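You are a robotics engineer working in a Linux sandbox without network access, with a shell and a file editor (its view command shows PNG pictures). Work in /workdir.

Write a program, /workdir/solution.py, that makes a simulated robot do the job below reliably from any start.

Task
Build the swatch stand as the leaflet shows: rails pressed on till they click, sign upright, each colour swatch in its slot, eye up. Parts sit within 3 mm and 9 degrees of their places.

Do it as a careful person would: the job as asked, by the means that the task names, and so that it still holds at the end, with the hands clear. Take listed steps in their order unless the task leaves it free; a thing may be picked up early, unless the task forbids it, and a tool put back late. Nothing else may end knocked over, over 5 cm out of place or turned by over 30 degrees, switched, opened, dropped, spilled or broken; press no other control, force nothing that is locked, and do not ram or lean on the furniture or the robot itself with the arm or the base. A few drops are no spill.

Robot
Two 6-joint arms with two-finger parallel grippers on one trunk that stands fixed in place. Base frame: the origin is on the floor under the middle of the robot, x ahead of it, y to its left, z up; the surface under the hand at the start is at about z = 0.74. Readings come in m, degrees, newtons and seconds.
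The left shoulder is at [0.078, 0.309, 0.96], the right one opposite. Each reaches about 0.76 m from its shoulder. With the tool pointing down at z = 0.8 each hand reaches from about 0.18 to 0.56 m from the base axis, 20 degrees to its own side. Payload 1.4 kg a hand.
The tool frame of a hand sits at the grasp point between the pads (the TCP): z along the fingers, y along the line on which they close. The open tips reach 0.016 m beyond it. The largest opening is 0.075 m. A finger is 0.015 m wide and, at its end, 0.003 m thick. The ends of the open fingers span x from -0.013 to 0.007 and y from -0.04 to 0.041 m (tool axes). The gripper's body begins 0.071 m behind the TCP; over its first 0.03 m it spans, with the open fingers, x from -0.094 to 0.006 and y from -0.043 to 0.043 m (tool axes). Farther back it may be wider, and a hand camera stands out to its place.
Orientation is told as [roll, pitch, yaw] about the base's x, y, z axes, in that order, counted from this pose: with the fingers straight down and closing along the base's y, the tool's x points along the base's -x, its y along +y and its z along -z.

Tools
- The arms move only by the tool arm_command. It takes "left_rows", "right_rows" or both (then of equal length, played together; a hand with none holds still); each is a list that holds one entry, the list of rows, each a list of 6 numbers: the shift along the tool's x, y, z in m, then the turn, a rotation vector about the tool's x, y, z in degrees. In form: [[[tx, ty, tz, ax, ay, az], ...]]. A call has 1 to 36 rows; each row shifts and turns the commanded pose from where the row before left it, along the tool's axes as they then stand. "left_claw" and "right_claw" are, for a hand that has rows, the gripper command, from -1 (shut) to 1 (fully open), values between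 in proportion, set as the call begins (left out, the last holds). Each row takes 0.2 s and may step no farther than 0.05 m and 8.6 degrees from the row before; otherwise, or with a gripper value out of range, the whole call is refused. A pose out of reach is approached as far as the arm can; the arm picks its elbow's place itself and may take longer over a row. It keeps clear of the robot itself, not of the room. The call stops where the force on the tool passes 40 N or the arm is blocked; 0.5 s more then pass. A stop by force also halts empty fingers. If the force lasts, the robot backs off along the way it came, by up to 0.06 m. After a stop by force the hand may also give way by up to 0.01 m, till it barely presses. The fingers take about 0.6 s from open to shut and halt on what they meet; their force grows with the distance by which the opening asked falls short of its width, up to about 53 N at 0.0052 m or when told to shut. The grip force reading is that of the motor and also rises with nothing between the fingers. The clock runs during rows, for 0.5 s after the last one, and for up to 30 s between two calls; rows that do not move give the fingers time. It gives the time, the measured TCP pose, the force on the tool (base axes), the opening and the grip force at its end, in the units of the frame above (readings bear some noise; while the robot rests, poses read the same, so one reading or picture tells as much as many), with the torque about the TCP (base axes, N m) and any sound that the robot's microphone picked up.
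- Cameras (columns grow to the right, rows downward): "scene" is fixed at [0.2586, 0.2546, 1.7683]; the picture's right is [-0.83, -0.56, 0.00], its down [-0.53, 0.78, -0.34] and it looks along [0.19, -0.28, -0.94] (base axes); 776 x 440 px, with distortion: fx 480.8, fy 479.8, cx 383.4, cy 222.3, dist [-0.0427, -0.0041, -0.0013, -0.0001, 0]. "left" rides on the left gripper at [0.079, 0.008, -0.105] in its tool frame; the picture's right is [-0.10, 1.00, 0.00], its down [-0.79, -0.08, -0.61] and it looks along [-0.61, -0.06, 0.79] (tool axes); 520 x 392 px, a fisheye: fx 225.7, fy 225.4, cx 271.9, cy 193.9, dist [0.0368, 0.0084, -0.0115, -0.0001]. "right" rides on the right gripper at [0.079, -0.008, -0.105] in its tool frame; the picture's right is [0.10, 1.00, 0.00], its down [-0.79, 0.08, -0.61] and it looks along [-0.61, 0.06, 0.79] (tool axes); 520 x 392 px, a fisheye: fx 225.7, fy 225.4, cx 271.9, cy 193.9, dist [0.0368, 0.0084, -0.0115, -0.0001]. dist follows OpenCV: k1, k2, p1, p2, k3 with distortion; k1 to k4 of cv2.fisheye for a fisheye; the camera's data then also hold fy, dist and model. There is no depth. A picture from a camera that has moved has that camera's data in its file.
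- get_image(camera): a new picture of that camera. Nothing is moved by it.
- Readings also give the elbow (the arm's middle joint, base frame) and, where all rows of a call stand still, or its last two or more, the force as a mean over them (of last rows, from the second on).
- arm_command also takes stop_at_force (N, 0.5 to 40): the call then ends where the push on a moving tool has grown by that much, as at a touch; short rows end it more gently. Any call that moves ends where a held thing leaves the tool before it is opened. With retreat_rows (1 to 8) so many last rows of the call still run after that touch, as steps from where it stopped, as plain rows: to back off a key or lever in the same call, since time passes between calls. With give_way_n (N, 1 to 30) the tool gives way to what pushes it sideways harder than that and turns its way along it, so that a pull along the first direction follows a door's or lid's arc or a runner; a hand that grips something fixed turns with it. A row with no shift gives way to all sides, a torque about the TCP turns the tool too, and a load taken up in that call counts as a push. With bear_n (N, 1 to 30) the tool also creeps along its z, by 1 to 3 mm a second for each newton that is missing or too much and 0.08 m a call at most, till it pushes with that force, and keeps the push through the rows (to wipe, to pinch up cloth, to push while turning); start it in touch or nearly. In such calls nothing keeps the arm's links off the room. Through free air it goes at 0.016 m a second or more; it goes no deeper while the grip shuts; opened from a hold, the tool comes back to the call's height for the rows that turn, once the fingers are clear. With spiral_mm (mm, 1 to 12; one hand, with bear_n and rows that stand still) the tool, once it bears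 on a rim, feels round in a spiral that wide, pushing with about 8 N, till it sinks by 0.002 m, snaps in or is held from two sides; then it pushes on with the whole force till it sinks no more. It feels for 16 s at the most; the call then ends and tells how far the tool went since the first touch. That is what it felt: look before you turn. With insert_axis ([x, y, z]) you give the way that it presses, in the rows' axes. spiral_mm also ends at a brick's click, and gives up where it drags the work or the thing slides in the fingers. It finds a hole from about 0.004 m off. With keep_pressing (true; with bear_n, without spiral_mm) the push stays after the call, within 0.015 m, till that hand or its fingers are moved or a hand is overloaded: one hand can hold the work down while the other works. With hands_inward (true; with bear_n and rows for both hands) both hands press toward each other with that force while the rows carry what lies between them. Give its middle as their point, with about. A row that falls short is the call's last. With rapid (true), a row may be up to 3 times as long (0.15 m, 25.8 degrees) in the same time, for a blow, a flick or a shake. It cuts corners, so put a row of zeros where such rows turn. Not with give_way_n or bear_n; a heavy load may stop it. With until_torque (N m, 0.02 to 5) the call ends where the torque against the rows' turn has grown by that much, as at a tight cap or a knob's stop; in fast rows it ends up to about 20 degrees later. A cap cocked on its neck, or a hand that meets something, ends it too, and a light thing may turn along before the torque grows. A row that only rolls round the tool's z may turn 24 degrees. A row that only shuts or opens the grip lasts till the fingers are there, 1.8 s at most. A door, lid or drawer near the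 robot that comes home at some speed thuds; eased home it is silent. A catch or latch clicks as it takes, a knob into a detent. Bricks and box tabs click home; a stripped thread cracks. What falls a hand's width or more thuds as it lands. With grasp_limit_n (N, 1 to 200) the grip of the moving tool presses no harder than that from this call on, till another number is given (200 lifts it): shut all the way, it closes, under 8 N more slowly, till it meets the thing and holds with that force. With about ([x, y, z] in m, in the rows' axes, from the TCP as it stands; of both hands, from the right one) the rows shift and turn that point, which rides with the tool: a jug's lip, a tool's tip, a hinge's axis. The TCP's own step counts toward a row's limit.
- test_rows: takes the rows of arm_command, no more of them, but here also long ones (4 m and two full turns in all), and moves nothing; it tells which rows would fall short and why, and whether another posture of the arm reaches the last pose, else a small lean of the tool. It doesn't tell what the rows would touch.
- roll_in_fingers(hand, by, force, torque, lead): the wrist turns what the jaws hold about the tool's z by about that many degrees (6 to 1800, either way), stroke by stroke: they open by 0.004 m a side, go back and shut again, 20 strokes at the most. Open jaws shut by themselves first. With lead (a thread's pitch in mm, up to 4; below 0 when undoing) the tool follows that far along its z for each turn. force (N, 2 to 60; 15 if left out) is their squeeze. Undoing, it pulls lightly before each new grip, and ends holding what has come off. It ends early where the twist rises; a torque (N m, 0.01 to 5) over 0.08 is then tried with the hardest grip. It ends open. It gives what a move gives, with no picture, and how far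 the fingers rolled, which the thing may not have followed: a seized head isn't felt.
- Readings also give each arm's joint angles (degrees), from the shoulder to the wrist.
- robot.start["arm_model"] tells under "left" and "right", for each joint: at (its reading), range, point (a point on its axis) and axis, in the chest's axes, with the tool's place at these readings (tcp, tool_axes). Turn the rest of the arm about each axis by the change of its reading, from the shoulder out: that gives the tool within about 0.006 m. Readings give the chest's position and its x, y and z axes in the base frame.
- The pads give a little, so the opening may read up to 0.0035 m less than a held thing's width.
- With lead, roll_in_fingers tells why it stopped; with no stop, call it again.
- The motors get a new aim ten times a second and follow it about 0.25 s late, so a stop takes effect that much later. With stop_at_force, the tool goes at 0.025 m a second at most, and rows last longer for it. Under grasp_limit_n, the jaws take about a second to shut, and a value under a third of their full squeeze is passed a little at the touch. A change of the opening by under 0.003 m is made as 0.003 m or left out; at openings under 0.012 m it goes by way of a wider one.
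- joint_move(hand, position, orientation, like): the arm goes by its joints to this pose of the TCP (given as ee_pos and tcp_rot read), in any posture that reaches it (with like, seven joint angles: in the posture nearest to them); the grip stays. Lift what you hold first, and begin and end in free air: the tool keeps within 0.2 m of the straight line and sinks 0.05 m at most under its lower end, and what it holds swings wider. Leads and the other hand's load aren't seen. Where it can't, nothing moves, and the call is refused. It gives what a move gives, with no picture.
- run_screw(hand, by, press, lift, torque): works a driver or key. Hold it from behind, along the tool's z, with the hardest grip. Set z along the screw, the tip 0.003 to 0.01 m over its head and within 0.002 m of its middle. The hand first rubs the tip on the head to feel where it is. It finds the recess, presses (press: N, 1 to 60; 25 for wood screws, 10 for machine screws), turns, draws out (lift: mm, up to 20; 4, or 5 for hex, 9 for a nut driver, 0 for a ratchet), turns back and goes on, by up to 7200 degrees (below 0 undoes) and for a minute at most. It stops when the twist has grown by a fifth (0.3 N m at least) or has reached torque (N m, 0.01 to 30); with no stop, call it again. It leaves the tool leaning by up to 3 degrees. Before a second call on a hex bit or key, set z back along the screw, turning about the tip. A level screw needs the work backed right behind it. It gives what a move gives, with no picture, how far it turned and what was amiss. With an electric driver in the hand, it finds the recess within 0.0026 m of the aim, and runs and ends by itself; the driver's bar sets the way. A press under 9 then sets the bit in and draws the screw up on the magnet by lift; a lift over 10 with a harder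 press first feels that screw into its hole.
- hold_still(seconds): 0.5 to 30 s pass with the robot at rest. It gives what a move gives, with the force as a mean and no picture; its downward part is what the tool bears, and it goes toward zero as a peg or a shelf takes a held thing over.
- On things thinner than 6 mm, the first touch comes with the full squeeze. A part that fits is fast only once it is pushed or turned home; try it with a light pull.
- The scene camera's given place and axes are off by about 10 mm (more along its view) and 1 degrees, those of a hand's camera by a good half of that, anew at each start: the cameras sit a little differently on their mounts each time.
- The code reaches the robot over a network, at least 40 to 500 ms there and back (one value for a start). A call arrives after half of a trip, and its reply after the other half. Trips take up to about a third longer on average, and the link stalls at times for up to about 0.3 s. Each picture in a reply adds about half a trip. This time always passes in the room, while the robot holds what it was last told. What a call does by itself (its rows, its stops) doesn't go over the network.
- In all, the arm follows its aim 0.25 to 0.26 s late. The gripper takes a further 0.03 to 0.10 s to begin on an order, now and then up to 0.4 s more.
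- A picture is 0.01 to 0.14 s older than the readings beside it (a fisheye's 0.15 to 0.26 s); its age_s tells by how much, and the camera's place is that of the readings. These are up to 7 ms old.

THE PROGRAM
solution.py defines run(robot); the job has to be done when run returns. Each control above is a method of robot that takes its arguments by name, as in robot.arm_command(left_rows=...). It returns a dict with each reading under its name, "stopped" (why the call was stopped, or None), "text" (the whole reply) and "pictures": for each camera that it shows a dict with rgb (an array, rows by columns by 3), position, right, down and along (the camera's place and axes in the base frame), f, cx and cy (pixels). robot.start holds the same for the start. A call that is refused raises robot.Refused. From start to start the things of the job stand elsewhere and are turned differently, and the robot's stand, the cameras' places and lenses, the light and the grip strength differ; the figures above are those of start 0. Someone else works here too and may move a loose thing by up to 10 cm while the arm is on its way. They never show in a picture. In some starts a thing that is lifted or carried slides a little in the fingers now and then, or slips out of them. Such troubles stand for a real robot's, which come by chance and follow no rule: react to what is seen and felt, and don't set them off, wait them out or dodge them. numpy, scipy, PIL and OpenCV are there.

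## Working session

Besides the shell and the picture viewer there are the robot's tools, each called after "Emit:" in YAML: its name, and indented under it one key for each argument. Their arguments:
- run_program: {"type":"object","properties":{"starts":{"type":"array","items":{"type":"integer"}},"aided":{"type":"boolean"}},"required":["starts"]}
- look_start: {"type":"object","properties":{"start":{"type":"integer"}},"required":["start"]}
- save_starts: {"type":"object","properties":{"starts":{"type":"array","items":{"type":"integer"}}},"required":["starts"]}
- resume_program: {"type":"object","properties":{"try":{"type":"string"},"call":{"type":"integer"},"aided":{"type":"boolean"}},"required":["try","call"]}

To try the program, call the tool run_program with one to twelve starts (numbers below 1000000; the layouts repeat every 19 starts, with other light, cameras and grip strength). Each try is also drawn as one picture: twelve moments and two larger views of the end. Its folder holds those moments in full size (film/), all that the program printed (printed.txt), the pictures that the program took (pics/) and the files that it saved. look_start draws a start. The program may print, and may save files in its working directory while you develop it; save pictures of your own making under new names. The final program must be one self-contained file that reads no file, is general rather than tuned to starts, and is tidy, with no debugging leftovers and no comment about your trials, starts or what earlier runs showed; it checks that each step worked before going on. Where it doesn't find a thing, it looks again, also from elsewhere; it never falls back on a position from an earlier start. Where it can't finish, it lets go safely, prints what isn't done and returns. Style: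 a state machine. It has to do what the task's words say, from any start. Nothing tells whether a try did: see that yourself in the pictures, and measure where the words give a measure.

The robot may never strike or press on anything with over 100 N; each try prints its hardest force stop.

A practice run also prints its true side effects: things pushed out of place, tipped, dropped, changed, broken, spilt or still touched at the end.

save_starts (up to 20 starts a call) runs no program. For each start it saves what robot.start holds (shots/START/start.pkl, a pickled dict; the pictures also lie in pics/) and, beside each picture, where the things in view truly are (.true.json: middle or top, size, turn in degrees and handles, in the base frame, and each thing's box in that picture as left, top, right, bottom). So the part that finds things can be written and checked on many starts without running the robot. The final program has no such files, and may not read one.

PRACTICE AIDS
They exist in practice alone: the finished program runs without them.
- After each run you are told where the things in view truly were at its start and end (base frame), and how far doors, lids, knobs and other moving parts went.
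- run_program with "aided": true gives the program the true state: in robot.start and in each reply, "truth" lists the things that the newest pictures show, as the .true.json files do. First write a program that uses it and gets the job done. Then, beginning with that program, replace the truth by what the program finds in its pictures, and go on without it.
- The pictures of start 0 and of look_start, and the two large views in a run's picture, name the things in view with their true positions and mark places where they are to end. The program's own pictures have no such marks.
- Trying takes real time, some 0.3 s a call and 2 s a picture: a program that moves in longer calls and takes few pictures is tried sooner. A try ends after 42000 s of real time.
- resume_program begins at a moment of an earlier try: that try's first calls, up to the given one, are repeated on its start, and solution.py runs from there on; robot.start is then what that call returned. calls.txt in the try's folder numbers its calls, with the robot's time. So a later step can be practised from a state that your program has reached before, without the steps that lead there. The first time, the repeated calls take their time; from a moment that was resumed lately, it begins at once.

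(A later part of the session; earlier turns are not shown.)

```bash
cd /workdir; cat src/a_base.py | sed -n 1,330p
```

```text
"""Builds the swatch stand: rails on the plinth, swatches in their slots, sign in the ridge.

Lengths are in mm and angles in degrees unless a name says otherwise. Both hand cameras feed one
Kalman filter that holds the poses of all parts and the errors of the arms; a state machine (Job)
picks, places and checks one part after the other.
"""
import re
import time
from copy import copy
from functools import cache
from itertools import product

import cv2
import numpy as np
from scipy.optimize import linear_sum_assignment
from scipy.spatial.transform import Rotation

# ---------------------------------------------------------------- geometry

UP = np.array([0.0, 0.0, 1.0])
TOOL_DOWN = np.diag([-1.0, 1.0, -1.0])
TABLE_Z = 740.0


def rx(angle):
    c, s = np.cos(np.radians(angle)), np.sin(np.radians(angle))
    return np.array([[1, 0, 0], [0, c, -s], [0, s, c]])


def ry(angle):
    c, s = np.cos(np.radians(angle)), np.sin(np.radians(angle))
    return np.array([[c, 0, s], [0, 1, 0], [-s, 0, c]])


def rz(angle):
    c, s = np.cos(np.radians(angle)), np.sin(np.radians(angle))
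    return np.array([[c, -s, 0], [s, c, 0], [0, 0, 1]])


def unit(vector):
    return vector / np.linalg.norm(vector)


def pose(position=(0, 0, 0), rotation=np.eye(3)):
    T = np.eye(4)
    T[:3, :3], T[:3, 3] = rotation, position
    return T


def inv(T):
    return pose(-T[:3, :3].T @ T[:3, 3], T[:3, :3].T)


def apply(T, points):
    return np.asarray(points, float) @ T[:3, :3].T + T[:3, 3]


def shifted(T, shift):
    return pose(T[:3, 3] + shift, T[:3, :3])


def nudged(T, step):
    """T shifted by step[:3] and turned about its own origin by step[3:] (rad), in its parent's axes."""
    return pose(T[:3, 3] + step[:3], Rotation.from_rotvec(step[3:]).as_matrix() @ T[:3, :3])


def difference(A, B):
    """The step for which nudged(A, step) is B."""
    return np.r_[B[:3, 3] - A[:3, 3], Rotation.from_matrix(B[:3, :3] @ A[:3, :3].T).as_rotvec()]


def distance(A, B):
    step = difference(A, B)
    return np.linalg.norm(step[:3]), np.degrees(np.linalg.norm(step[3:]))


def yaw_of(T):
    return np.degrees(np.arctan2(T[1, 0], T[0, 0]))


def wrap(angle, period=360):
    return (angle + period / 2) % period - period / 2


def tool_pose(position, yaw=0, lean=0, tilt=0):
    """A tool pointing down, leaning its tips away from its camera and tilted across the jaws."""
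    return pose(position, rz(yaw) @ rx(tilt) @ ry(-lean) @ TOOL_DOWN)


def ring(corners):
    """Each corner of a closed outline with the next one."""
    return zip(corners, corners[1:] + corners[:1])


def spread(shift, turn):
    """Six standard deviations (mm, rad) from one or three values each in mm and degrees."""
    return np.r_[np.broadcast_to(shift, 3), np.radians(np.broadcast_to(turn, 3))]


def frame_twists(origin, axes):
    """World twists (velocity at the world origin, turn) of shifts along and turns about given axes."""
    return np.block([[axes, np.cross(origin, axes.T).T], [np.zeros((3, 3)), axes]])


# ---------------------------------------------------------------- estimation

class Belief:
    """Joint covariance of everything that is estimated; each owner keeps its own mean."""

    def __init__(self):
        self.cov = np.zeros((0, 0))
        self.owners = []

    def add(self, owner, sigma):
        start = len(self.cov)
        owner.block = np.arange(start, start + len(sigma))
        self.cov = np.pad(self.cov, (0, len(sigma)))
        self.owners.append(owner)
        self.loosen(owner.block, sigma)

    def loosen(self, block, sigma):
        self.cov[block, block] += np.square(sigma)

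    def fade(self, block, keep, sigma):
        """Keeps only a share of what is known of a block and fills up with a fresh prior."""
        keep = np.broadcast_to(keep, len(block))
        self.cov[block] *= keep[:, None]
        self.cov[:, block] *= keep
        self.loosen(block, sigma * np.sqrt(1 - keep ** 2))

    def shift(self, step):
        for owner in self.owners:
            if step[owner.block].any():
                owner.nudge(step[owner.block])

    def save(self):
        return self.cov.copy(), [(owner.parent, owner.mean) for owner in self.owners]

    def restore(self, saved):
        self.cov = saved[0].copy()
        for owner, (parent, mean) in zip(self.owners, saved[1]):
            owner.parent, owner.mean = parent, mean


class Frame:
    """An estimated pose (mean) in a parent frame; no parent means the robot's base."""

    def __init__(self, belief, parent=None, mean=np.eye(4), sigma=np.zeros(6)):
        self.belief, self.parent, self.mean = belief, parent, mean
        belief.add(self, sigma)

    @property
    def T(self):
        return self.parent.T @ self.mean if self.parent else self.mean

    def nudge(self, step):
        self.mean = nudged(self.mean, step)

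    def put(self, parent, mean, sigma):
        self.parent, self.mean = parent, mean
        self.belief.fade(self.block, 0.0, sigma)

    def loosen(self, sigma, pivot=None):
        """Allows for a motion by shifts and by turns about a pivot, both in the parent's axes."""
        lever = np.zeros(3) if pivot is None else pivot - self.mean[:3, 3]
        motions = frame_twists(lever, np.eye(3)) * sigma
        self.belief.cov[np.ix_(self.block, self.block)] += motions @ motions.T

    def twists(self):
        """World twist of this frame for each entry of the belief."""
        G = self.parent.twists() if self.parent else np.zeros((6, len(self.belief.cov)))
        G[:, self.block] = frame_twists(self.T[:3, 3], self.parent.T[:3, :3] if self.parent else np.eye(3))
        return G


# ---------------------------------------------------------------- arms

UPPER_ARM, FOREARM, FOREARM_BEND, WRIST_LINK = 264.0, 252.24, 13.76, 74.0
WRIST_TO_TCP = np.array([44.0, 0.0, 166.3])
STEADY_REACH = UPPER_ARM + FOREARM - 5
JOINT_LOW = np.array([-120, -88, 0, -88, -88, -118])
JOINT_HIGH = np.array([120, 118, 175, 88, 88, 118])
OFFSET_SIGMA = np.radians([1.0, 1.0, 1.0, 2.0, 2.5, 2.5])
SAG = np.radians([0.0, 0.0, 1.6, 2.9, 1.7, 0.0])
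SAG_SIGMA = np.radians([0.0, 1.0, 1.5, 3.0, 3.0, 2.0])
PLAY_SIGMA = np.radians([0.1, 0.08, 0.1, 0.2, 0.3, 0.3])
BACKLASH = np.array([0.1, 0, 0, 0, 0, 0.04])
STIFFNESS = np.array([80, 80, 80, 10, 10, 10])
FRICTION_LAG = np.array([0.25, 0.3, 0.25, 0.4, 0.4, 0.4])


def frame_room(T):
    """How far the hand's camera is in front of or above the robot's frame."""
    x, _, z = apply(T, (79, 0, -105))
    return max(x - 200, z - 870)


class Arm:
    """One arm: kinematics, latest readings, and the estimated difference between read and true joints.

    The difference (mean, rad) is a fixed offset, a sag under the hand's weight and a changing play;
    the slack of the gears comes on top of it.
    """

    def __init__(self, name, belief, start):
        self.name, self.belief = name, belief
        self.side = 1 if name == "left" else -1
        self.base = np.array([60.0, 300.0 * self.side, 960.0])
        self.mean = np.r_[np.zeros(6), SAG, np.zeros(6)]
        belief.add(self, np.r_[OFFSET_SIGMA, SAG_SIGMA, PLAY_SIGMA])
        self.parent = self.joints = self.held = self.grip_width = self.cached = None
        self.slack, self.astray = np.zeros(6), False
        self.read(start)
        self.command, self.gain, self.sides = self.reading, np.ones(3, np.float32), np.tile(SIDE_LIGHT, (8, 1))
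        self.droop, self.friction, self.heading = np.zeros(6), FRICTION_LAG.copy(), np.zeros(6)
        self.mount = inv(self.reading) @ camera_pose(start["pictures"][name])
        self.camera = Frame(belief, self, self.mount, spread((6, 4, 8), 0.5))

    def read(self, reply):
        roll, pitch, yaw = reply[self.name + "_tcp_rot"]
        self.reading = pose(1000 * np.array(reply[self.name + "_ee_pos"]), rz(yaw) @ ry(pitch) @ rx(roll) @ TOOL_DOWN)
        self.opening = 1000 * reply[self.name + "_opening"]
        joints = self.inverse(self.reading)[0]
        if self.joints is not None:
            self.slack = np.clip(self.slack - (joints - self.joints), -BACKLASH, BACKLASH)
            self.forget_play(np.exp(-np.abs(joints - self.joints).mean() / 3 - np.abs(joints - self.joints) / 2))
        self.joints = joints

    def forget_play(self, keep):
        self.belief.fade(self.block[12:], keep, PLAY_SIGMA)
        self.mean = np.r_[self.mean[:12], self.mean[12:] * keep]

    def nudge(self, step):
        self.mean = self.mean + step

    def chain(self, q):
        """TCP pose, and a point on and the direction of each joint axis."""
        plane = rz(q[0])
        shoulder = self.base + plane[:, 0] * 20
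        elbow = shoulder + plane @ ry(q[1]) @ UP * UPPER_ARM
        fold = elbow + plane @ ry(q[1] + q[2] - FOREARM_BEND) @ UP * FOREARM
        link = plane @ ry(q[1] + q[2] + q[3] - 180)
        wrist = fold - link[:, 2] * WRIST_LINK
        hand = link @ rx(q[4]) @ rz(q[5])
        T = pose(wrist + hand @ TOOL_DOWN @ WRIST_TO_TCP, hand @ TOOL_DOWN)
        points = np.array([self.base, shoulder, elbow, fold, wrist, wrist])
        return T, points, np.array([UP, plane[:, 1], plane[:, 1], plane[:, 1], link[:, 0], hand[:, 2]])

    def inverse(self, T):
        """Joint angles for a TCP pose, and the room left to the nearest limit (mm of reach or degrees)."""
        wrist = T[:3, 3] - T[:3, :3] @ WRIST_TO_TCP - self.base
        azimuth = np.degrees(np.arctan2(wrist[1], wrist[0]))
        M = rz(-azimuth) @ T[:3, :3] @ TOOL_DOWN
        pitch = np.arctan2(M[0, 2], M[2, 2])
        out = np.hypot(*wrist[:2]) - 20 + WRIST_LINK * np.sin(pitch)
        high = wrist[2] + WRIST_LINK * np.cos(pitch)
        span = np.hypot(out, high)
        bend = np.arccos(np.clip((span ** 2 - UPPER_ARM ** 2 - FOREARM ** 2) / (2 * UPPER_ARM * FOREARM), -1, 1))
        shoulder = np.arctan2(out, high) - np.arctan2(FOREARM * np.sin(bend), UPPER_ARM + FOREARM * np.cos(bend))
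        elbow = bend + np.radians(FOREARM_BEND)
        q = np.r_[azimuth, np.degrees([shoulder, elbow, pitch + np.pi - shoulder - elbow,
                                       np.arcsin(np.clip(-M[1, 2], -1, 1)), np.arctan2(M[1, 0], M[1, 1])])]
        return q, min(STEADY_REACH - span, (q - JOINT_LOW).min(), (JOINT_HIGH - q).min())

    def levers(self, q):
        """Lever (m) of the hand's weight about each joint."""
        T, points, axes = self.chain(q)
        return (axes * np.cross(T[:3, 3] - 130 * T[:3, 2] - points, -UP)).sum(1) / 1000

    def error(self, q):
        return np.degrees(self.mean[:6] + self.mean[6:12] * self.levers(q) + self.mean[12:]) + self.slack

    @property
    def T(self):
        """Where the tool truly is."""
        if not self.cached or self.cached[0] is not self.joints or self.cached[1] is not self.mean:
            self.cached = self.joints, self.mean, self.chain(self.joints + self.error(self.joints))[0]
        return self.cached[2]

    def twists(self):
        _, points, axes = self.chain(self.joints + self.error(self.joints))
        joint = np.vstack([np.cross(points, axes).T, axes.T])
        G = np.zeros((6, len(self.belief.cov)))
        G[:, self.block] = np.hstack([joint, joint * self.levers(self.joints), joint])
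        return G

    def aim(self, T):
        """The joint readings at which the tool truly is at T."""
        q = self.inverse(T)[0]
        return q - self.error(q)

    def commanded(self, q):
        """The pose to command so that the joints come to these readings, the elbow kept bent: near full
        stretch the arm does not hold steady."""
        q = q + self.droop
        q = q + max(0, FOREARM_BEND + 14 - q[2]) * np.array([0, -0.49, 1, -0.51, 0, 0])
        return self.chain(np.clip(q, JOINT_LOW, JOINT_HIGH))[0]

    def wind_up(self, force, point):
        """How far the joints have to be commanded beyond their place to exert a force (N) at a point."""
        _, points, axes = self.chain(self.joints + self.error(self.joints))
        return np.degrees((axes * np.cross(point - points, force)).sum(1) / 1000 / STIFFNESS)

    def learn_lag(self, travel):
        """Splits what the joints fell short of their command into a droop and a friction part."""
        surprise = self.inverse(self.command)[0] - self.joints - self.droop - self.heading * self.friction
        surprise *= (travel * self.heading > 0.05) | (surprise * self.heading > 0)
        self.droop += 0.55 * surprise
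        self.friction = np.clip(self.friction + 0.12 * surprise * self.heading, 0.1, 1.5)

    def room(self, T):
        """The least margin of a true tool pose to the joint limits, the reach and the robot's own frame."""
        q, room = self.inverse(T)
        if room < -10:
            return room
        read = self.chain(q - self.error(q))[0]
        return min(room, self.inverse(read)[1], frame_room(read))


# ---------------------------------------------------------------- parts

COLOURS = dict(
    table=(174, 155, 120), tray=(172, 165, 146), wood=(218, 184, 132), plinth=(80, 80, 82), bevel=(58, 58, 58),
    steel=(150, 150, 152), sign=(228, 228, 228), finger=(70, 70, 72),
    white=(230, 230, 230), grey=(150, 155, 160), brown=(150, 108, 80), black=(58, 57, 55),
    green=(70, 160, 95), teal=(55, 162, 160), blue=(70, 108, 205), purple=(130, 85, 185),
    red=(198, 65, 60), orange=(238, 125, 55), yellow=(232, 198, 55), pink=(225, 118, 165))
SIDE_LIGHT = np.array([0.63, 0.59, 0.54])
OTHER_LIGHTS = np.array([(0.38, 0.35, 0.31), (0.95, 0.93, 0.9)])
ROWS = dict(high=("white", "grey", "brown", "black"), middle=("green", "teal", "blue", "purple"),
```

```bash
cd /workdir; sed -n '331,$p' src/a_base.py
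```

```text
            low=("red", "orange", "yellow", "pink"))
RAIL_HEIGHT = dict(low=16, middle=32, high=48)
RAIL_Y = dict(low=-62, middle=-14, high=34)
SLOT_X, SLOT_DEPTH, RIDGE_DEPTH, CHAMFER = (-60, -20, 20, 60), 10, 14, 1.5
SLAB, RAIL_Z, RIDGE_TOP, RIDGE_Y, TENON_X, TENON_TOP = 13, 13.4, 27, 78.5, 87, 22
CORNER = 8
TRAY_FLOOR, STRIP_TOP, SIGN_STRIP_X = 4, 16, 100
TRAY_PLACES = tuple(product((-85, -25), (-70, 0, 70)))


class Body(Frame):
    """A part made of convex pieces, with dark holes in top faces and the edges that cameras can follow.

    Its origin is the middle of its underside, x runs along it and z is up. Each piece lies between
    a low and a high bound along each of the normals, the first three of which are x, y and z.
    Its bars (a frame at the fingertips' height, and a width) are what it can be slid by.
    """

    def __init__(self, belief, name, slants=()):
        super().__init__(belief)
        self.name, self.kind, self.holder, self.seat = name, name, None, None
        self.normals = np.array([*np.eye(3), *slants])
        self.low, self.high = np.zeros((2, 0, len(self.normals)))
        self.colour, self.points, self.tangents = np.zeros((3, 0, 3))
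        self.holes, self.bars = np.zeros((0, 6)), []

    def piece(self, corners, colour):
        bounds = np.array(corners) @ self.normals.T
        self.low, self.high = np.vstack([self.low, bounds.min(0)]), np.vstack([self.high, bounds.max(0)])
        self.colour = np.vstack([self.colour, COLOURS[colour]])

    def box(self, low, high, colour, edges="tvb"):
        """Adds a box with its top (t), vertical (v) and bottom (b) edges."""
        self.piece([low, high], colour)
        corners = [(low[0], low[1]), (high[0], low[1]), (high[0], high[1]), (low[0], high[1])]
        for a, b in ring(corners):
            ends = dict(t=((*a, high[2]), (*b, high[2])), b=((*a, low[2]), (*b, low[2])),
                        v=((*a, low[2]), (*a, high[2])))
            for kind in edges:
                self.edge(*ends[kind])

    def outside(self, points):
        """How far each point lies outside each piece's box along x, y and z (below 0: between its faces)."""
        local = apply(inv(self.T), points)[:, None]
        return np.maximum(self.low[:, :3] - local, local - self.high[:, :3])

    def hole(self, x, y, z, half_x, half_y, chamfer=CHAMFER):
        self.holes = np.vstack([self.holes, (x, y, z, half_x, half_y, chamfer)])
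        for rim in {0, chamfer}:
            corners = [(x + i * (half_x + rim), y + j * (half_y + rim), z - chamfer + rim)
                       for i, j in ((-1, -1), (1, -1), (1, 1), (-1, 1))]
            for a, b in ring(corners):
                self.edge(a, b, trim=0.5 + rim)

    def edge(self, a, b, step=2.0, trim=1.5):
        run = np.subtract(b, a, dtype=float)
        length = np.linalg.norm(run)
        count = max(1, round((length - 2 * trim) / step))
        along = trim + (np.arange(count) + 0.5) / count * (length - 2 * trim)
        self.points = np.vstack([self.points, a + along[:, None] * run / length])
        self.tangents = np.vstack([self.tangents, np.tile(run * step / length, (count, 1))])


def make_plinth(belief):
    body = Body(belief, "plinth")
    body.box((-105, -92, 5), (105, 92, SLAB - 2), "bevel", "tb")
    body.box((-103, -90, 3), (103, 90, SLAB), "plinth", "t")
    body.box((-95, RIDGE_Y - 9, SLAB), (95, RIDGE_Y + 9, RIDGE_TOP), "plinth", "tv")
    body.hole(0, RIDGE_Y, RIDGE_TOP, 85.4, 2.3)
    body.bars.append((pose((0, RIDGE_Y, SLAB + 3.5)), 18))
    for x, y in product((-TENON_X, TENON_X), RAIL_Y.values()):
        body.box((x - 5, y - 2, SLAB), (x + 5, y + 2, TENON_TOP - 0.6), "steel", "t")
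    return body


def make_tray(belief):
    body = Body(belief, "tray")
    body.box((-127.5, -135, 0), (127.5, 135, TRAY_FLOOR), "tray", "")
    for a, b in (((-127.5, -135), (-127.5, 135)), ((-127.5, -135), (127.5, -135)), ((-127.5, 135), (127.5, 135))):
        body.edge((*a, 0), (*b, 0))
    for side in (-1, 1):
        body.box((126 * side - 1.5, -135, TRAY_FLOOR), (126 * side + 1.5, 135, 12), "tray", "tb" if side < 0 else "")
        body.box((-127.5, 133.5 * side - 1.5, TRAY_FLOOR), (127.5, 133.5 * side + 1.5, 12), "tray", "tb")
    for x in sorted({x for x, _ in TRAY_PLACES}):
        body.box((x - 7, -105, TRAY_FLOOR), (x + 7, 105, STRIP_TOP), "tray")
        body.bars.append((pose((x, 0, TRAY_FLOOR + 3.5), rz(90)), 14))
    return body


def make_rail(belief, name):
    body = Body(belief, name + " rail")
    body.kind, body.height, body.width, body.depth = "rail", RAIL_HEIGHT[name], 22, TENON_TOP - RAIL_Z
    body.box((-99, -11, 0), (99, 11, body.height), "wood")
    for x in SLOT_X:
        body.hole(x, 0, body.height, 15.35, 2.3)
    for x in (-TENON_X, TENON_X):
        body.hole(x, 0, body.height, 5.9, 2.3)
    return body


def make_swatch(belief):
    body = Body(belief, "swatch", [ry(angle) @ UP for angle in (-60, -30, 30, 60)])
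    body.kind, body.height, body.width, body.depth = "swatch", 50, 4, SLOT_DEPTH
    half = [(15, 0)] + [(15 - CORNER, 50 - CORNER) + CORNER / ry(15)[0, 0] * ry(angle)[::2, 2] for angle in (75, 45, 15)]
    outline = half + [(-x, z) for x, z in half[::-1]]
    body.piece([(x, y, z) for x, z in outline for y in (-2, 2)], "grey")
    for (a, b), y in product(ring(outline), (-2, 2)):
        body.edge((a[0], y, a[1]), (b[0], y, b[1]), trim=0.06 * np.hypot(a[0] - b[0], a[1] - b[1]))
    return body


def make_sign(belief):
    body = Body(belief, "sign")
    body.kind, body.height, body.width, body.depth = "sign", 128, 4, RIDGE_DEPTH
    body.box((-85, -2, 0), (85, 2, 128), "sign")
    for z, names in zip((119.7, 108.5, 97.2), ROWS.values()):
        for x, name in zip((11, 30.5, 50, 69.5), names):
            corners = [(x + i * 8.5, -2.02, z + j * 5) for i, j in ((-1, -1), (1, -1), (1, 1), (-1, 1))]
            body.piece([*corners, (x, 0, z)], name)
            for a, b in ring(corners):
                body.edge(a, b, step=4)
    return body


def make_leaflet(belief):
    body = Body(belief, "leaflet")
    body.box((150, -215, 0), (330, 215, 300), "sign", "")
    return body


# ---------------------------------------------------------------- vision

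OPPONENT = np.array([[1 / 3, 1 / 3, 1 / 3], [1.5, -1.5, 0], [0.9, 0.9, -1.8]], np.float32)
EDGE_NOISE = 0.35
ON_LEVEL = spread((5, 5, 0.3), (0.1, 0.1, 3))
FACE_SPOTS = np.array(list(product((-9, -3, 3, 9), (0,), range(5, 46, 5))))
FINGER_OUTER = np.array([[7.2, 2.6, 13.6], [7.15, 5.35, -1], [7.25, 7.64, -14.2], [7.3, 15.9, -34], [7.3, 23.4, -52]])
FINGER_INNER = np.array([[-37.55, 1.58, -24], [-23.5, 0.5, -9], [-12.4, 0.05, 4], [-1.4, 0.17, 15]])
FINGER_TIP = np.array([[7.6, 0.9, 12.2], [7.4, 1.7, 12.85]])
FINGER_ROOT = np.array([[7.3, 27, -60], [7.3, 0, -60], [7.3, 0, 14], [-70, 4, -58]])


def camera_pose(picture):
    U, _, V = np.linalg.svd(np.array([picture["right"], picture["down"], picture["along"]]).T)
    return pose(1000 * np.array(picture["position"]), U @ V)


def sample(image, pixels):
    flat = pixels.reshape(-1, 2).astype(np.float32)
    grid = np.pad(flat, ((0, -len(flat) % 1024), (0, 0))).reshape(-1, 1024, 2)
    values = cv2.remap(image, grid, None, cv2.INTER_LINEAR, borderMode=cv2.BORDER_REPLICATE)
    return values.reshape(-1, 3)[:len(flat)].reshape(*pixels.shape[:-1], 3)


def cast(bodies, eye, rays, tints=()):
    """Range, colour and outward normal of what unit rays from the eye meet first.
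    A body with a tint shows that colour all over, as a top face does."""
    reach = np.where(rays[:, 2] < -1e-3, (TABLE_Z - eye[2]) / np.minimum(rays[:, 2], -1e-3), 9e3)
    colour, facing = np.tile(np.array(COLOURS["table"], float), (len(rays), 1)), np.tile(UP, (len(rays), 1))
    for body in bodies:
        T = body.T
        normals = T[:3, :3] @ body.normals.T
        start, way = (eye - T[:3, 3]) @ normals, rays @ normals
        way[np.abs(way) < 1e-9] = 1e-9
        a, b = (body.low.min(0) - start) / way, (body.high.max(0) - start) / way
        leave = np.maximum(a, b).min(1)
        near = np.nonzero((np.minimum(a, b).max(1) < np.minimum(leave, reach)) & (leave > 0))[0]
        if not len(near):
            continue
        a, b = (body.low - start) / way[near, None], (body.high - start) / way[near, None]
        walls = np.minimum(a, b)
        enter = walls.max(2)
        enter[(enter > np.maximum(a, b).min(2)) | (enter < 0)] = np.inf
        hit = np.nonzero(enter.min(1) < reach[near])[0]
        piece, near = enter[hit].argmin(1), near[hit]
        face, reach[near] = walls[hit, piece].argmax(1), enter[hit, piece]
        colour[near], facing[near] = body.colour[piece], -np.sign(way[near, face, None]) * normals.T[face]
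        if body in tints:
            colour[near], facing[near] = tints[body], UP
        start, way = start[:3], way[:, :3]
        off = (start + way[near] * reach[near, None])[:, None] - body.holes[:, :3]
        ray, hole = np.nonzero((np.abs(off[..., :2]) < body.holes[:, 3:5] + body.holes[:, 5:]).all(2) & (np.abs(off[..., 2]) < 1e-3))
        mouth = near[ray]
        deeper = body.holes[hole, 5] / np.abs(way[mouth, 2])
        reach[mouth] += deeper
        colour[mouth[(np.abs(off[ray, hole, :2] + way[mouth, :2] * deeper[:, None]) < body.holes[hole, 3:5]).all(1)]] *= 0.42
    return reach, colour, facing


def colour_gap(seen, own, limit, light):
    """How unlike its own colour a surface looks, below 1 for what shade or this much light can do.
    Near the camera's limit, colours wash out."""
    lit = np.outer(np.linspace(0.59, max(light, 0.59), 6), own * SIDE_LIGHT / SIDE_LIGHT[1])
    washed = np.clip(0.8 * ((lit / limit).max(1, keepdims=True) - 0.8), 0, 0.6)
    lit = np.minimum(lit, limit) * (1 - washed) + limit * washed
    seen, lit, own = (np.log(np.add(rgb, 20)) @ OPPONENT.T for rgb in (seen, lit, own))
    return np.linalg.norm((seen - lit) / (0.75, 0.25, 0.3) / (1, *[1 + 1.5 * np.hypot(*own[1:])] * 2), axis=-1).min()


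def octant(facing):
    return np.round(np.arctan2(facing[..., 1], facing[..., 0]) / (np.pi / 4)).astype(int) % 8


def shaded(colour, facing, side_light):
    return colour * (1 + (side_light - 1) * np.minimum(1 - facing[:, 2:], 1.2))


class View:
    """A picture from a hand's fisheye camera, in brightness and two colour differences."""

    def __init__(self, arm, picture, scene):
        self.arm, self.camera = arm, arm.camera
        self.rgb = picture["rgb"].astype(np.float32)
        self.focal = np.array([picture["f"], picture["fy"]])
        self.centre = np.array([picture["cx"], picture["cy"]])
        self.lens = np.r_[picture["dist"][3::-1], 1]
        self.clear = self.clear_of_gripper()
        self.gain, self.sides = self.measure_light(scene)
        self.levels = {0: self.rgb * self.gain @ OPPONENT.T}
        self.tints = {}

    def measure_light(self, scene):
        """The gain for each colour channel that makes top faces as bright as the models,
        and how much light falls on the side faces of each octant."""
        arm, pixels = self.arm, np.mgrid[50:480:6, 20:240:6].reshape(2, -1).T
        reach, colour, facing = cast(scene, self.camera.T[:3, 3], self.rays(pixels))
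        actual = sample(self.rgb, pixels) + 1
        usable = self.sees(pixels) & (reach < 450) & (colour.min(1) > 110)
        top = usable & (facing[:, 2] > 0.9) & (actual.min(1) > 60)
        if top.sum() > 60:
            arm.gain = np.median((colour / actual)[top], 0).astype(np.float32)
        light, arm.sides = actual * arm.gain / colour, arm.sides.copy()
        side = usable & (np.abs(facing[:, 2]) < 0.3) & (light.min(1) > 0.3) & (np.ptp(np.log(light / SIDE_LIGHT), axis=1) < 0.4)
        for k in range(8):
            some = light[side & (octant(facing) == k)]
            if len(some) > 15:
                arm.sides[k] = np.percentile(some, 60, 0)
        return arm.gain, arm.sides

    def face_colour(self, swatch, scene):
        """The colour of a swatch's face, if enough of it shows."""
        eye, spots = self.camera.T[:3, 3], apply(swatch.T, FACE_SPOTS)
        ranges = np.linalg.norm(spots - eye, axis=1)
        rays, pixels = (spots - eye) / ranges[:, None], self.project(spots)
        slant = np.abs(rays @ swatch.T[:3, 1])
        shows = self.sees(pixels) & (slant > ranges / 600) & (cast(scene, eye, rays)[0] > ranges - 3 / (slant + 1e-6))
        return np.median(sample(self.rgb, pixels[shows]), 0) * self.gain if shows.sum() >= 8 else None

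    def take_tints(self, swatches, scene):
        """Notes how the swatches look in this light, where that suits their own colours."""
        for swatch in swatches:
            colour = self.face_colour(swatch, scene)
            if colour is not None and colour_gap(colour, swatch.colour[0], 255 * self.gain, 1.3 * self.sides.max()) < 1:
                self.tints[swatch] = colour
            else:
                self.tints.pop(swatch, None)

    def blurred(self, sigma):
        if sigma not in self.levels:
            self.levels[sigma] = cv2.GaussianBlur(self.levels[0], (0, 0), sigma)
        return self.levels[sigma]

    def project(self, points, T=None):
        T = self.camera.T if T is None else T
        local = (points - T[:3, 3]) @ T[:3, :3]
        radius = np.hypot(local[..., 0], local[..., 1]) + 1e-9
        angle = np.minimum(np.arctan2(radius, local[..., 2]), 1.5)
        return local[..., :2] * (angle * np.polyval(self.lens, angle ** 2) / radius)[..., None] * self.focal + self.centre

    def rays(self, pixels):
        plane = (pixels - self.centre) / self.focal
        angle = radius = np.linalg.norm(plane, axis=-1) + 1e-12
        for _ in range(4):
            angle = radius / np.polyval(self.lens, angle ** 2)
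        return np.concatenate([plane * (np.sin(angle) / radius)[..., None], np.cos(angle)[..., None]], -1) @ self.camera.T[:3, :3].T

    def finger(self, points, side):
        """Points of a finger, in the tool's axes, at the present opening."""
        return (points + (0, self.arm.opening / 2, 0)) * (1, side, 1)

    def clear_of_gripper(self):
        height, width = self.rgb.shape[:2]
        clear = np.zeros((height, width), np.uint8)
        cv2.circle(clear, (width // 2, height // 2), 245, 1, -1)
        front = self.project(np.array([[8, y, -56] for y in np.linspace(-75, 75, 9)]), self.camera.mean)
        cv2.fillPoly(clear, [np.vstack([front, (front[-1, 0], height), (front[0, 0], height)]).astype(np.int32)], 0)
        for side in (-1, 1):
            for outline in (np.vstack([FINGER_OUTER, FINGER_ROOT[:3]]), np.vstack([FINGER_ROOT[2:0:-1], FINGER_ROOT[3:], FINGER_INNER])):
                outline = np.linspace(outline, np.roll(outline, -1, 0), 5, axis=1).reshape(-1, 3)
                pixels = self.project(self.finger(outline, side), self.camera.mean)
                cv2.fillPoly(clear, [pixels.round().astype(np.int32)], 0)
        return cv2.erode(clear, np.ones((7, 7), np.uint8), borderValue=0).astype(bool)

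    def hide(self, points):
        """Leaves out the part of the picture that something convex covers."""
< truncated lines 296-361 >
...3)))
        marks.step[:] = OPPONENT @ np.subtract(COLOURS["table"], COLOURS["finger"])
        return marks

    def match(self, change):
        """Part of a colour change that lies along each mark's step, and how well it fits (0 to 1)."""
        sizes = np.linalg.norm(self.step, axis=2, keepdims=True) + 1e-6
        along = np.max([np.einsum("...c,...c->...", change, way) for way in (self.step / np.maximum(sizes, 14)).swapaxes(0, 1)], 0)
        strength = np.clip(along / (0.3 * sizes[:, 0, 0] + 8), -0.3, 1)
        return along, strength * along ** 2 / (np.einsum("...c,...c->...", change, change) + 1e-3)

    def agreement(self, pixels, blur=0):
        image, reach = self.view.blurred(blur), self.across * (1 + 0.8 * blur)
        return self.match(sample(image, pixels + reach) - sample(image, pixels - reach))[1]

    def scores(self, pixels, blur=0):
        """The mean agreement of the marks that show a shift along x, y and z, and that of all."""
        agreement = self.agreement(pixels, blur)
        mean = agreement.sum(-1, keepdims=True) / (len(self) + 3)
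        return np.concatenate([(agreement @ self.crosses + 4 * mean) / (self.crosses.sum(0) + 4) + 0.05, mean], -1)

    def score(self):
        return self.scores(self.pixels).min() if len(self) else 0.0

    def evidence(self):
        """How much more speaks for these edges than against them."""
        return np.sum(self.agreement(self.pixels) - 0.3) if len(self) else 0.0

    def find(self, pixels, radius):
        """Offset across each mark to the best edge within the radius, and that edge's quality."""
        offsets = np.arange(-radius - 1.5, radius + 1.51, 0.5)
        line = pixels + offsets[:, None, None] * self.across
        profile = sum(sample(self.view.levels[0], line + t * self.along) for t in (-1, 0, 1)) / 3
        strength, quality = self.match(profile[4:] - profile[:-4])
        peak = (strength[1:-1] >= strength[:-2]) & (strength[1:-1] > strength[2:])
        rank = np.maximum(quality[1:-1], 0) * peak * np.exp(-0.5 * (offsets[3:-3, None] / radius) ** 2)
        best, each = rank.argmax(0) + 1, np.arange(len(self))
        before, at, after = (strength[best + k, each] for k in (-1, 0, 1))
        fine = np.clip(0.25 * (before - after) / np.minimum(before - 2 * at + after, -1e-6), -0.5, 0.5)
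        return offsets[2:-2][best] + fine, quality[best, each] * (rank.max(0) > 0)

    def link(self, twists):
        """Notes how each mark moves, in space and in the picture, with m twists of its owner relative to the camera."""
        rate = np.stack([self.view.project(self.points + 0.01 * e) - self.pixels for e in np.eye(3)], -1) / 0.01
        twists = twists[self.owners]
        self.motion = twists[:, :3] + np.cross(twists[:, 3:], self.points[:, :, None], axis=1)
        self.slope = np.einsum("nc,ncd,ndm->nm", self.across, rate, self.motion)

    def moved(self, steps):
        return self.view.project(self.points + np.tensordot(steps, self.motion, (-1, -1)))

    def information(self, weight):
        """What the marks tell, in units of the prior; their errors are taken to average out only in part."""
        weight = weight * min(1, 25 / (weight.sum() + 1e-9)) / EDGE_NOISE ** 2
        return self.slope.T @ (self.slope * weight[:, None]) + np.eye(self.slope.shape[1]), weight

    def solve(self, step, spent, radii):
        """Robust least squares for a step in units of the prior, of which some is spent already."""
        for radius in radii:
            offset, quality = self.find(self.moved(step), radius)
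            wanted, noise = self.slope @ step + offset, max(radius / 4, EDGE_NOISE)
            for scale in (2 * noise, noise, noise):
                information, weight = self.information(quality / (1 + ((wanted - self.slope @ step) / scale) ** 2))
                step = np.linalg.solve(information, self.slope.T @ (weight * wanted) - spent)
        return step, information


def fit(view, frames, make_marks, need, close=False):
    """Updates the belief from the edges of some frames in a view, without a search if they are known
    to be close. Returns the agreement (0 to 1); below the needed one nothing is changed."""
    belief = view.camera.belief
    saved = belief.save()
    G = np.vstack([frame.twists() - view.camera.twists() for frame in frames])
    variance, axes = np.linalg.eigh(G @ belief.cov @ G.T)
    used = variance > 1e-10
    basis = belief.cov @ G.T @ axes[:, used] / np.sqrt(variance[used])
    twists = (G @ basis).reshape(len(frames), 6, -1)
    spent = np.zeros(used.sum())
    for radii in ((6, 4, 3, 2), (3, 2, 1.5), (1.5, 1.5))[2 * close:]:
        marks = make_marks()
        if len(marks) < 8:
            belief.restore(saved)
            return 0.0
        marks.link(twists)
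        step = np.zeros(len(spent)) if close or spent.any() else search(marks, radii)
        step, information = marks.solve(step, spent, radii[-3:])
        belief.shift(basis @ step)
        spent = spent + step
    score = make_marks().score()
    if score < need:
        belief.restore(saved)
    else:
        belief.cov -= basis @ (np.eye(len(spent)) - np.linalg.inv(information)) @ basis.T
    return score


def search(marks, radii):
    """The best starting step among random draws: first from the prior, then along the edges that fit."""
    random = np.random.default_rng(0)
    some = marks.only(np.argsort(random.random(len(marks)) * (marks.crosses @ marks.crosses.sum(0).clip(1) ** -1.0 + 1e-9) ** -0.7)[:200])
    best = none = np.zeros(marks.slope.shape[1])
    weight = np.zeros(len(marks))
    for tries in (8, 4):
        root = np.linalg.cholesky(np.linalg.inv(marks.information(weight)[0]))
        blur = np.sqrt(2 * np.mean(np.sum((some.slope @ root) ** 2, 1)))
        if blur < 1.2:
            break
        draws = best + np.vstack([none, 1.3 * random.normal(size=(int(min(300 * tries, 60 * blur ** 2)), len(none))) @ root.T])
        scores = some.agreement(some.moved(draws), 2).mean(1)
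        steps = [best] + [some.solve(draws[k], none, radii)[0] for k in np.argsort(-scores)[:tries]]
        best = max(steps, key=lambda step: marks.scores(marks.moved(step)).mean() - 0.002 * step @ step)
        scores = marks.scores(marks.moved(best))[:3]
        if scores.min() > 0.55:
            break
        weight = 1.0 * ~marks.crosses[:, scores.argmin()]
    return best


def family(holder, scene):
    """A body and everything that sits in it."""
    return [holder] + [part for body in scene if body.parent is holder for part in family(body, scene)]


def no_bonus(view, T, shifts):
    return 0.0


def scan(view, bodies, poses, shifts, blur, bonus=no_bonus):
    """Tries the first body, with what sits in it, at each pose with each shift. Returns placings, best first."""
    tried, body = [], bodies[0]
    before, body.parent = (body.parent, body.mean), None
    for body.mean in poses:
        marks = Marks.on_bodies(view, bodies, bodies, gap=5, lights=())
        if len(marks) < 8:
            continue
        marks = marks.only(np.unique(np.linspace(0, len(marks) - 1, 70).astype(int)))
        pixels = view.project(marks.points + shifts[:, None])
        seen = view.sees(pixels)
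        scores = 2 * (marks.agreement(pixels, blur) * seen).sum(1) / (seen.sum(1) + len(marks)) + bonus(view, body.T, shifts)
        tried += [(scores[k], shifted(body.T, shifts[k])) for k in np.argsort(-scores)[:12]]
    body.parent, body.mean = before
    return [T for _, T in sorted(tried, key=lambda item: -item[0])[:150]]


def distinct(poses, count):
    kept = []
    for T in poses:
        if len(kept) < count and not any(np.all(np.less(distance(T, other), (8, 6))) for other in kept):
            kept.append(T)
    return kept


def choose(views, body, scene, guesses, sigma, need, bonus=no_bonus):
    """Fits a body to the views from each guess and leaves it at the best result. Returns its score, or 0."""
    belief, bodies, scene = body.belief, family(body, scene), list(dict.fromkeys(scene + [body]))
    camera, start, best, result = views[0].camera, belief.save(), need, None
    for T in distinct(guesses, len(guesses)):
        body.put(None, T, sigma)
        for view in views:
            fit(view, bodies, lambda: Marks.on_bodies(view, bodies, scene), 0.1)
        marks = [Marks.on_bodies(view, bodies, scene) for view in views]
        score = sum(each.score() * len(each) for each in marks) / (sum(map(len, marks)) + 10)
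        score += np.sum(bonus(views[0], body.T, np.zeros((1, 3))))
        if score > best:
            best, result = score, (body.T, inv(camera.T) @ body.T)
        belief.restore(start)
    if not result:
        return 0.0
    body.put(None, result[0], sigma * (6, 6, 1, 1, 1, 3))
    for _ in range(2):
        G = body.twists() - camera.twists()
        twist = frame_twists(body.T[:3, 3], np.eye(3)) @ difference(body.T, camera.T @ result[1])
        belief.shift(belief.cov @ G.T @ np.linalg.solve(G @ belief.cov @ G.T, twist))
    for view in views:
        fit(view, bodies, lambda: Marks.on_bodies(view, bodies, scene), 0.1, close=view is views[0])
    return best


def hunt(views, body, scene, poses, shifts, need, blur=2, tries=8, bonus=no_bonus):
    """Searches views for a body that rests on something level."""
    guesses = [T for view in views for T in distinct(scan(view, family(body, scene), poses, shifts, blur, bonus), tries)]
    return choose(views, body, scene, guesses, ON_LEVEL, need, bonus)


def apart_from(bodies, part):
    """A bonus that rules out placings at which a part would lie inside other bodies."""
    def bonus(view, T, shifts):
        core = apply(T, np.linspace(-0.8, 0.8, 5)[:, None] * (part.high[0, 0], 0, 0) + (0, 0, part.height / 2))
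        inside = [(body.outside((core + shifts[:, None]).reshape(-1, 3)) < part.width / 4).all(2) for body in bodies if body is not part]
        return -1.0 * np.hstack(inside).reshape(len(shifts), -1).any(1)
    return bonus


def novelty(view, part, scene):
    """A picture in three layers: how much better a part's colour suits each pixel than that of what is known
    to be there (-1 to 1), blurred and sharp, and the range of what is known."""
    pixels = np.stack(np.mgrid[:view.clear.shape[0]:2, :view.clear.shape[1]:2][::-1], -1)
    flat = pixels.reshape(-1, 2)
    reach, known, _ = cast(scene, view.camera.T[:3, 3], view.rays(flat))
    seen, shows = sample(cv2.GaussianBlur(view.rgb, (0, 0), 1), flat) * view.gain, view.sees(flat)
    table = shows & (known == COLOURS["table"]).all(1)
    known[table] = np.median(seen[table], 0)
    own, other = (np.min([np.linalg.norm(np.log((seen + 20) / (colour * SIDE_LIGHT ** shade + 20)) @ OPPONENT.T / (3, 1, 1), axis=1)
                          for shade in (0, 0.5, 1, 1.5)], 0) for colour in (part.colour[0], known))
    suits = (shows * np.minimum((other - own) / 0.15, 1.5 - own / 0.2).clip(-1, 1)).reshape(pixels.shape[:2])
    layers = np.dstack([cv2.GaussianBlur(suits, (0, 0), 1.5), suits, reach.reshape(suits.shape)])
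    return cv2.resize(layers.astype(np.float32), view.clear.shape[::-1])


class Silhouette:
    """Judges poses of a part by how well it covers, in some views, what is new and of its colour."""

    def __init__(self, views, part, scene):
        self.layers = {view: novelty(view, part, scene) for view in views}
        low, high = part.low[0, :3] + 1.5, part.high[0, :3] - 1.5
        self.points = np.array(list(product(*map(np.linspace, low, high, np.clip((high - low) // 12, 2, 8).astype(int)))))

    def cover(self, points, sharp):
        total = -np.maximum(TABLE_Z - points[..., 2], 0) / 5
        for view, layers in self.layers.items():
            values = sample(layers, view.project(points))
            shows = np.linalg.norm(points - view.camera.T[:3, 3], axis=-1) < values[..., 2] + 4
            total += values[..., int(sharp)] * shows / len(self.layers)
        return total.mean(-1)

    def best_shift(self, T, shifts):
        covers = self.cover(apply(T, self.points) + shifts[:, None], False)
        return covers.max(), shifted(T, shifts[covers.argmax()])

    def refined(self, T):
        """The pose after a random search in ever smaller steps."""
        random = np.random.default_rng(0)
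        for size in np.geomspace(5, 0.5, 24):
            steps = random.normal(size=(100, 6)) * spread(size, size) * (random.random((100, 6)) < 0.5)
            turns = Rotation.from_rotvec(steps[:, 3:]).as_matrix() @ T[:3, :3]
            best = self.cover(self.points @ turns.swapaxes(1, 2) + (T[:3, 3] + steps[:, :3])[:, None], size < 2).argmax()
            T = nudged(T, steps[best])
        return T

    def guesses(self, poses, shifts):
        found = sorted((self.best_shift(T, shifts) for T in poses), key=lambda item: -item[0])
        return [self.refined(T) for T in distinct([T for _, T in found], 3)]

    def bonus(self, view, T, shifts):
        return 3 * np.minimum(self.cover(apply(T, self.points) + shifts[:, None], True) - 0.15, 0)


def swatch_contrast(view, T, shifts):
    """How far the places for swatches in a tray stand out from the gaps beside them (0 to 0.5)."""
    spots = apply(T, [[(x, y + side, 36) for side in (0, -33, 33)] for x, y in TRAY_PLACES])
    colours = sample(view.blurred(2), view.project(spots + shifts[:, None, None]))
    contrast = np.linalg.norm(colours[:, :, 1:] - colours[:, :, :1], axis=3).min(2)
    return 0.5 * np.minimum(contrast / 70, 1).mean(1)


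def swatch_colour(views, swatch):
    """The colour of a swatch in a tray: the hue of its face, as bright as its top edge is beside the strip's top."""
    def colour(view, spots):
        pixels = view.project(apply(swatch.T, list(spots)))
        return np.median(sample(view.rgb, pixels), 0) * view.gain + 1, view.sees(pixels).mean()

    face, ratios = colour(views[0], product(range(-9, 10, 3), (0,), range(26, 45, 3)))[0], []
    for view in views:
        top, shows = colour(view, product(range(-6, 7, 2), (0,), (swatch.height,)))
        strip = colour(view, product((-31, -26, -21, 21, 26, 31), (-3, 0, 3), (STRIP_TOP - TRAY_FLOOR,)))[0]
        ratios += [top.mean() / strip.mean()] * (1 + 4 * int(shows > 0.5))
    return face / face.mean() * np.median(ratios) * np.mean(COLOURS["tray"] * SIDE_LIGHT)


def name_colours(colours, names):
    """Gives each measured colour a different one of the names."""
    def features(rgb):
        return np.log(np.asarray(rgb, float) + 15) @ OPPONENT.T
    lit = [COLOURS[name] * SIDE_LIGHT for name in names]
    cost = np.linalg.norm(features(colours)[:, None] - features(lit), axis=2)
    return [names[k] for k in linear_sum_assignment(cost ** 2)[1]]


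def grid(half_x, half_y, step_x, step_y, rotation=np.eye(3)):
    xs, ys = (step * np.arange(-(half // step), half // step + 1) for half, step in ((half_x, step_x), (half_y, step_y)))
    return np.array([(x, y, 0) for x in xs for y in ys]) @ rotation.T
```

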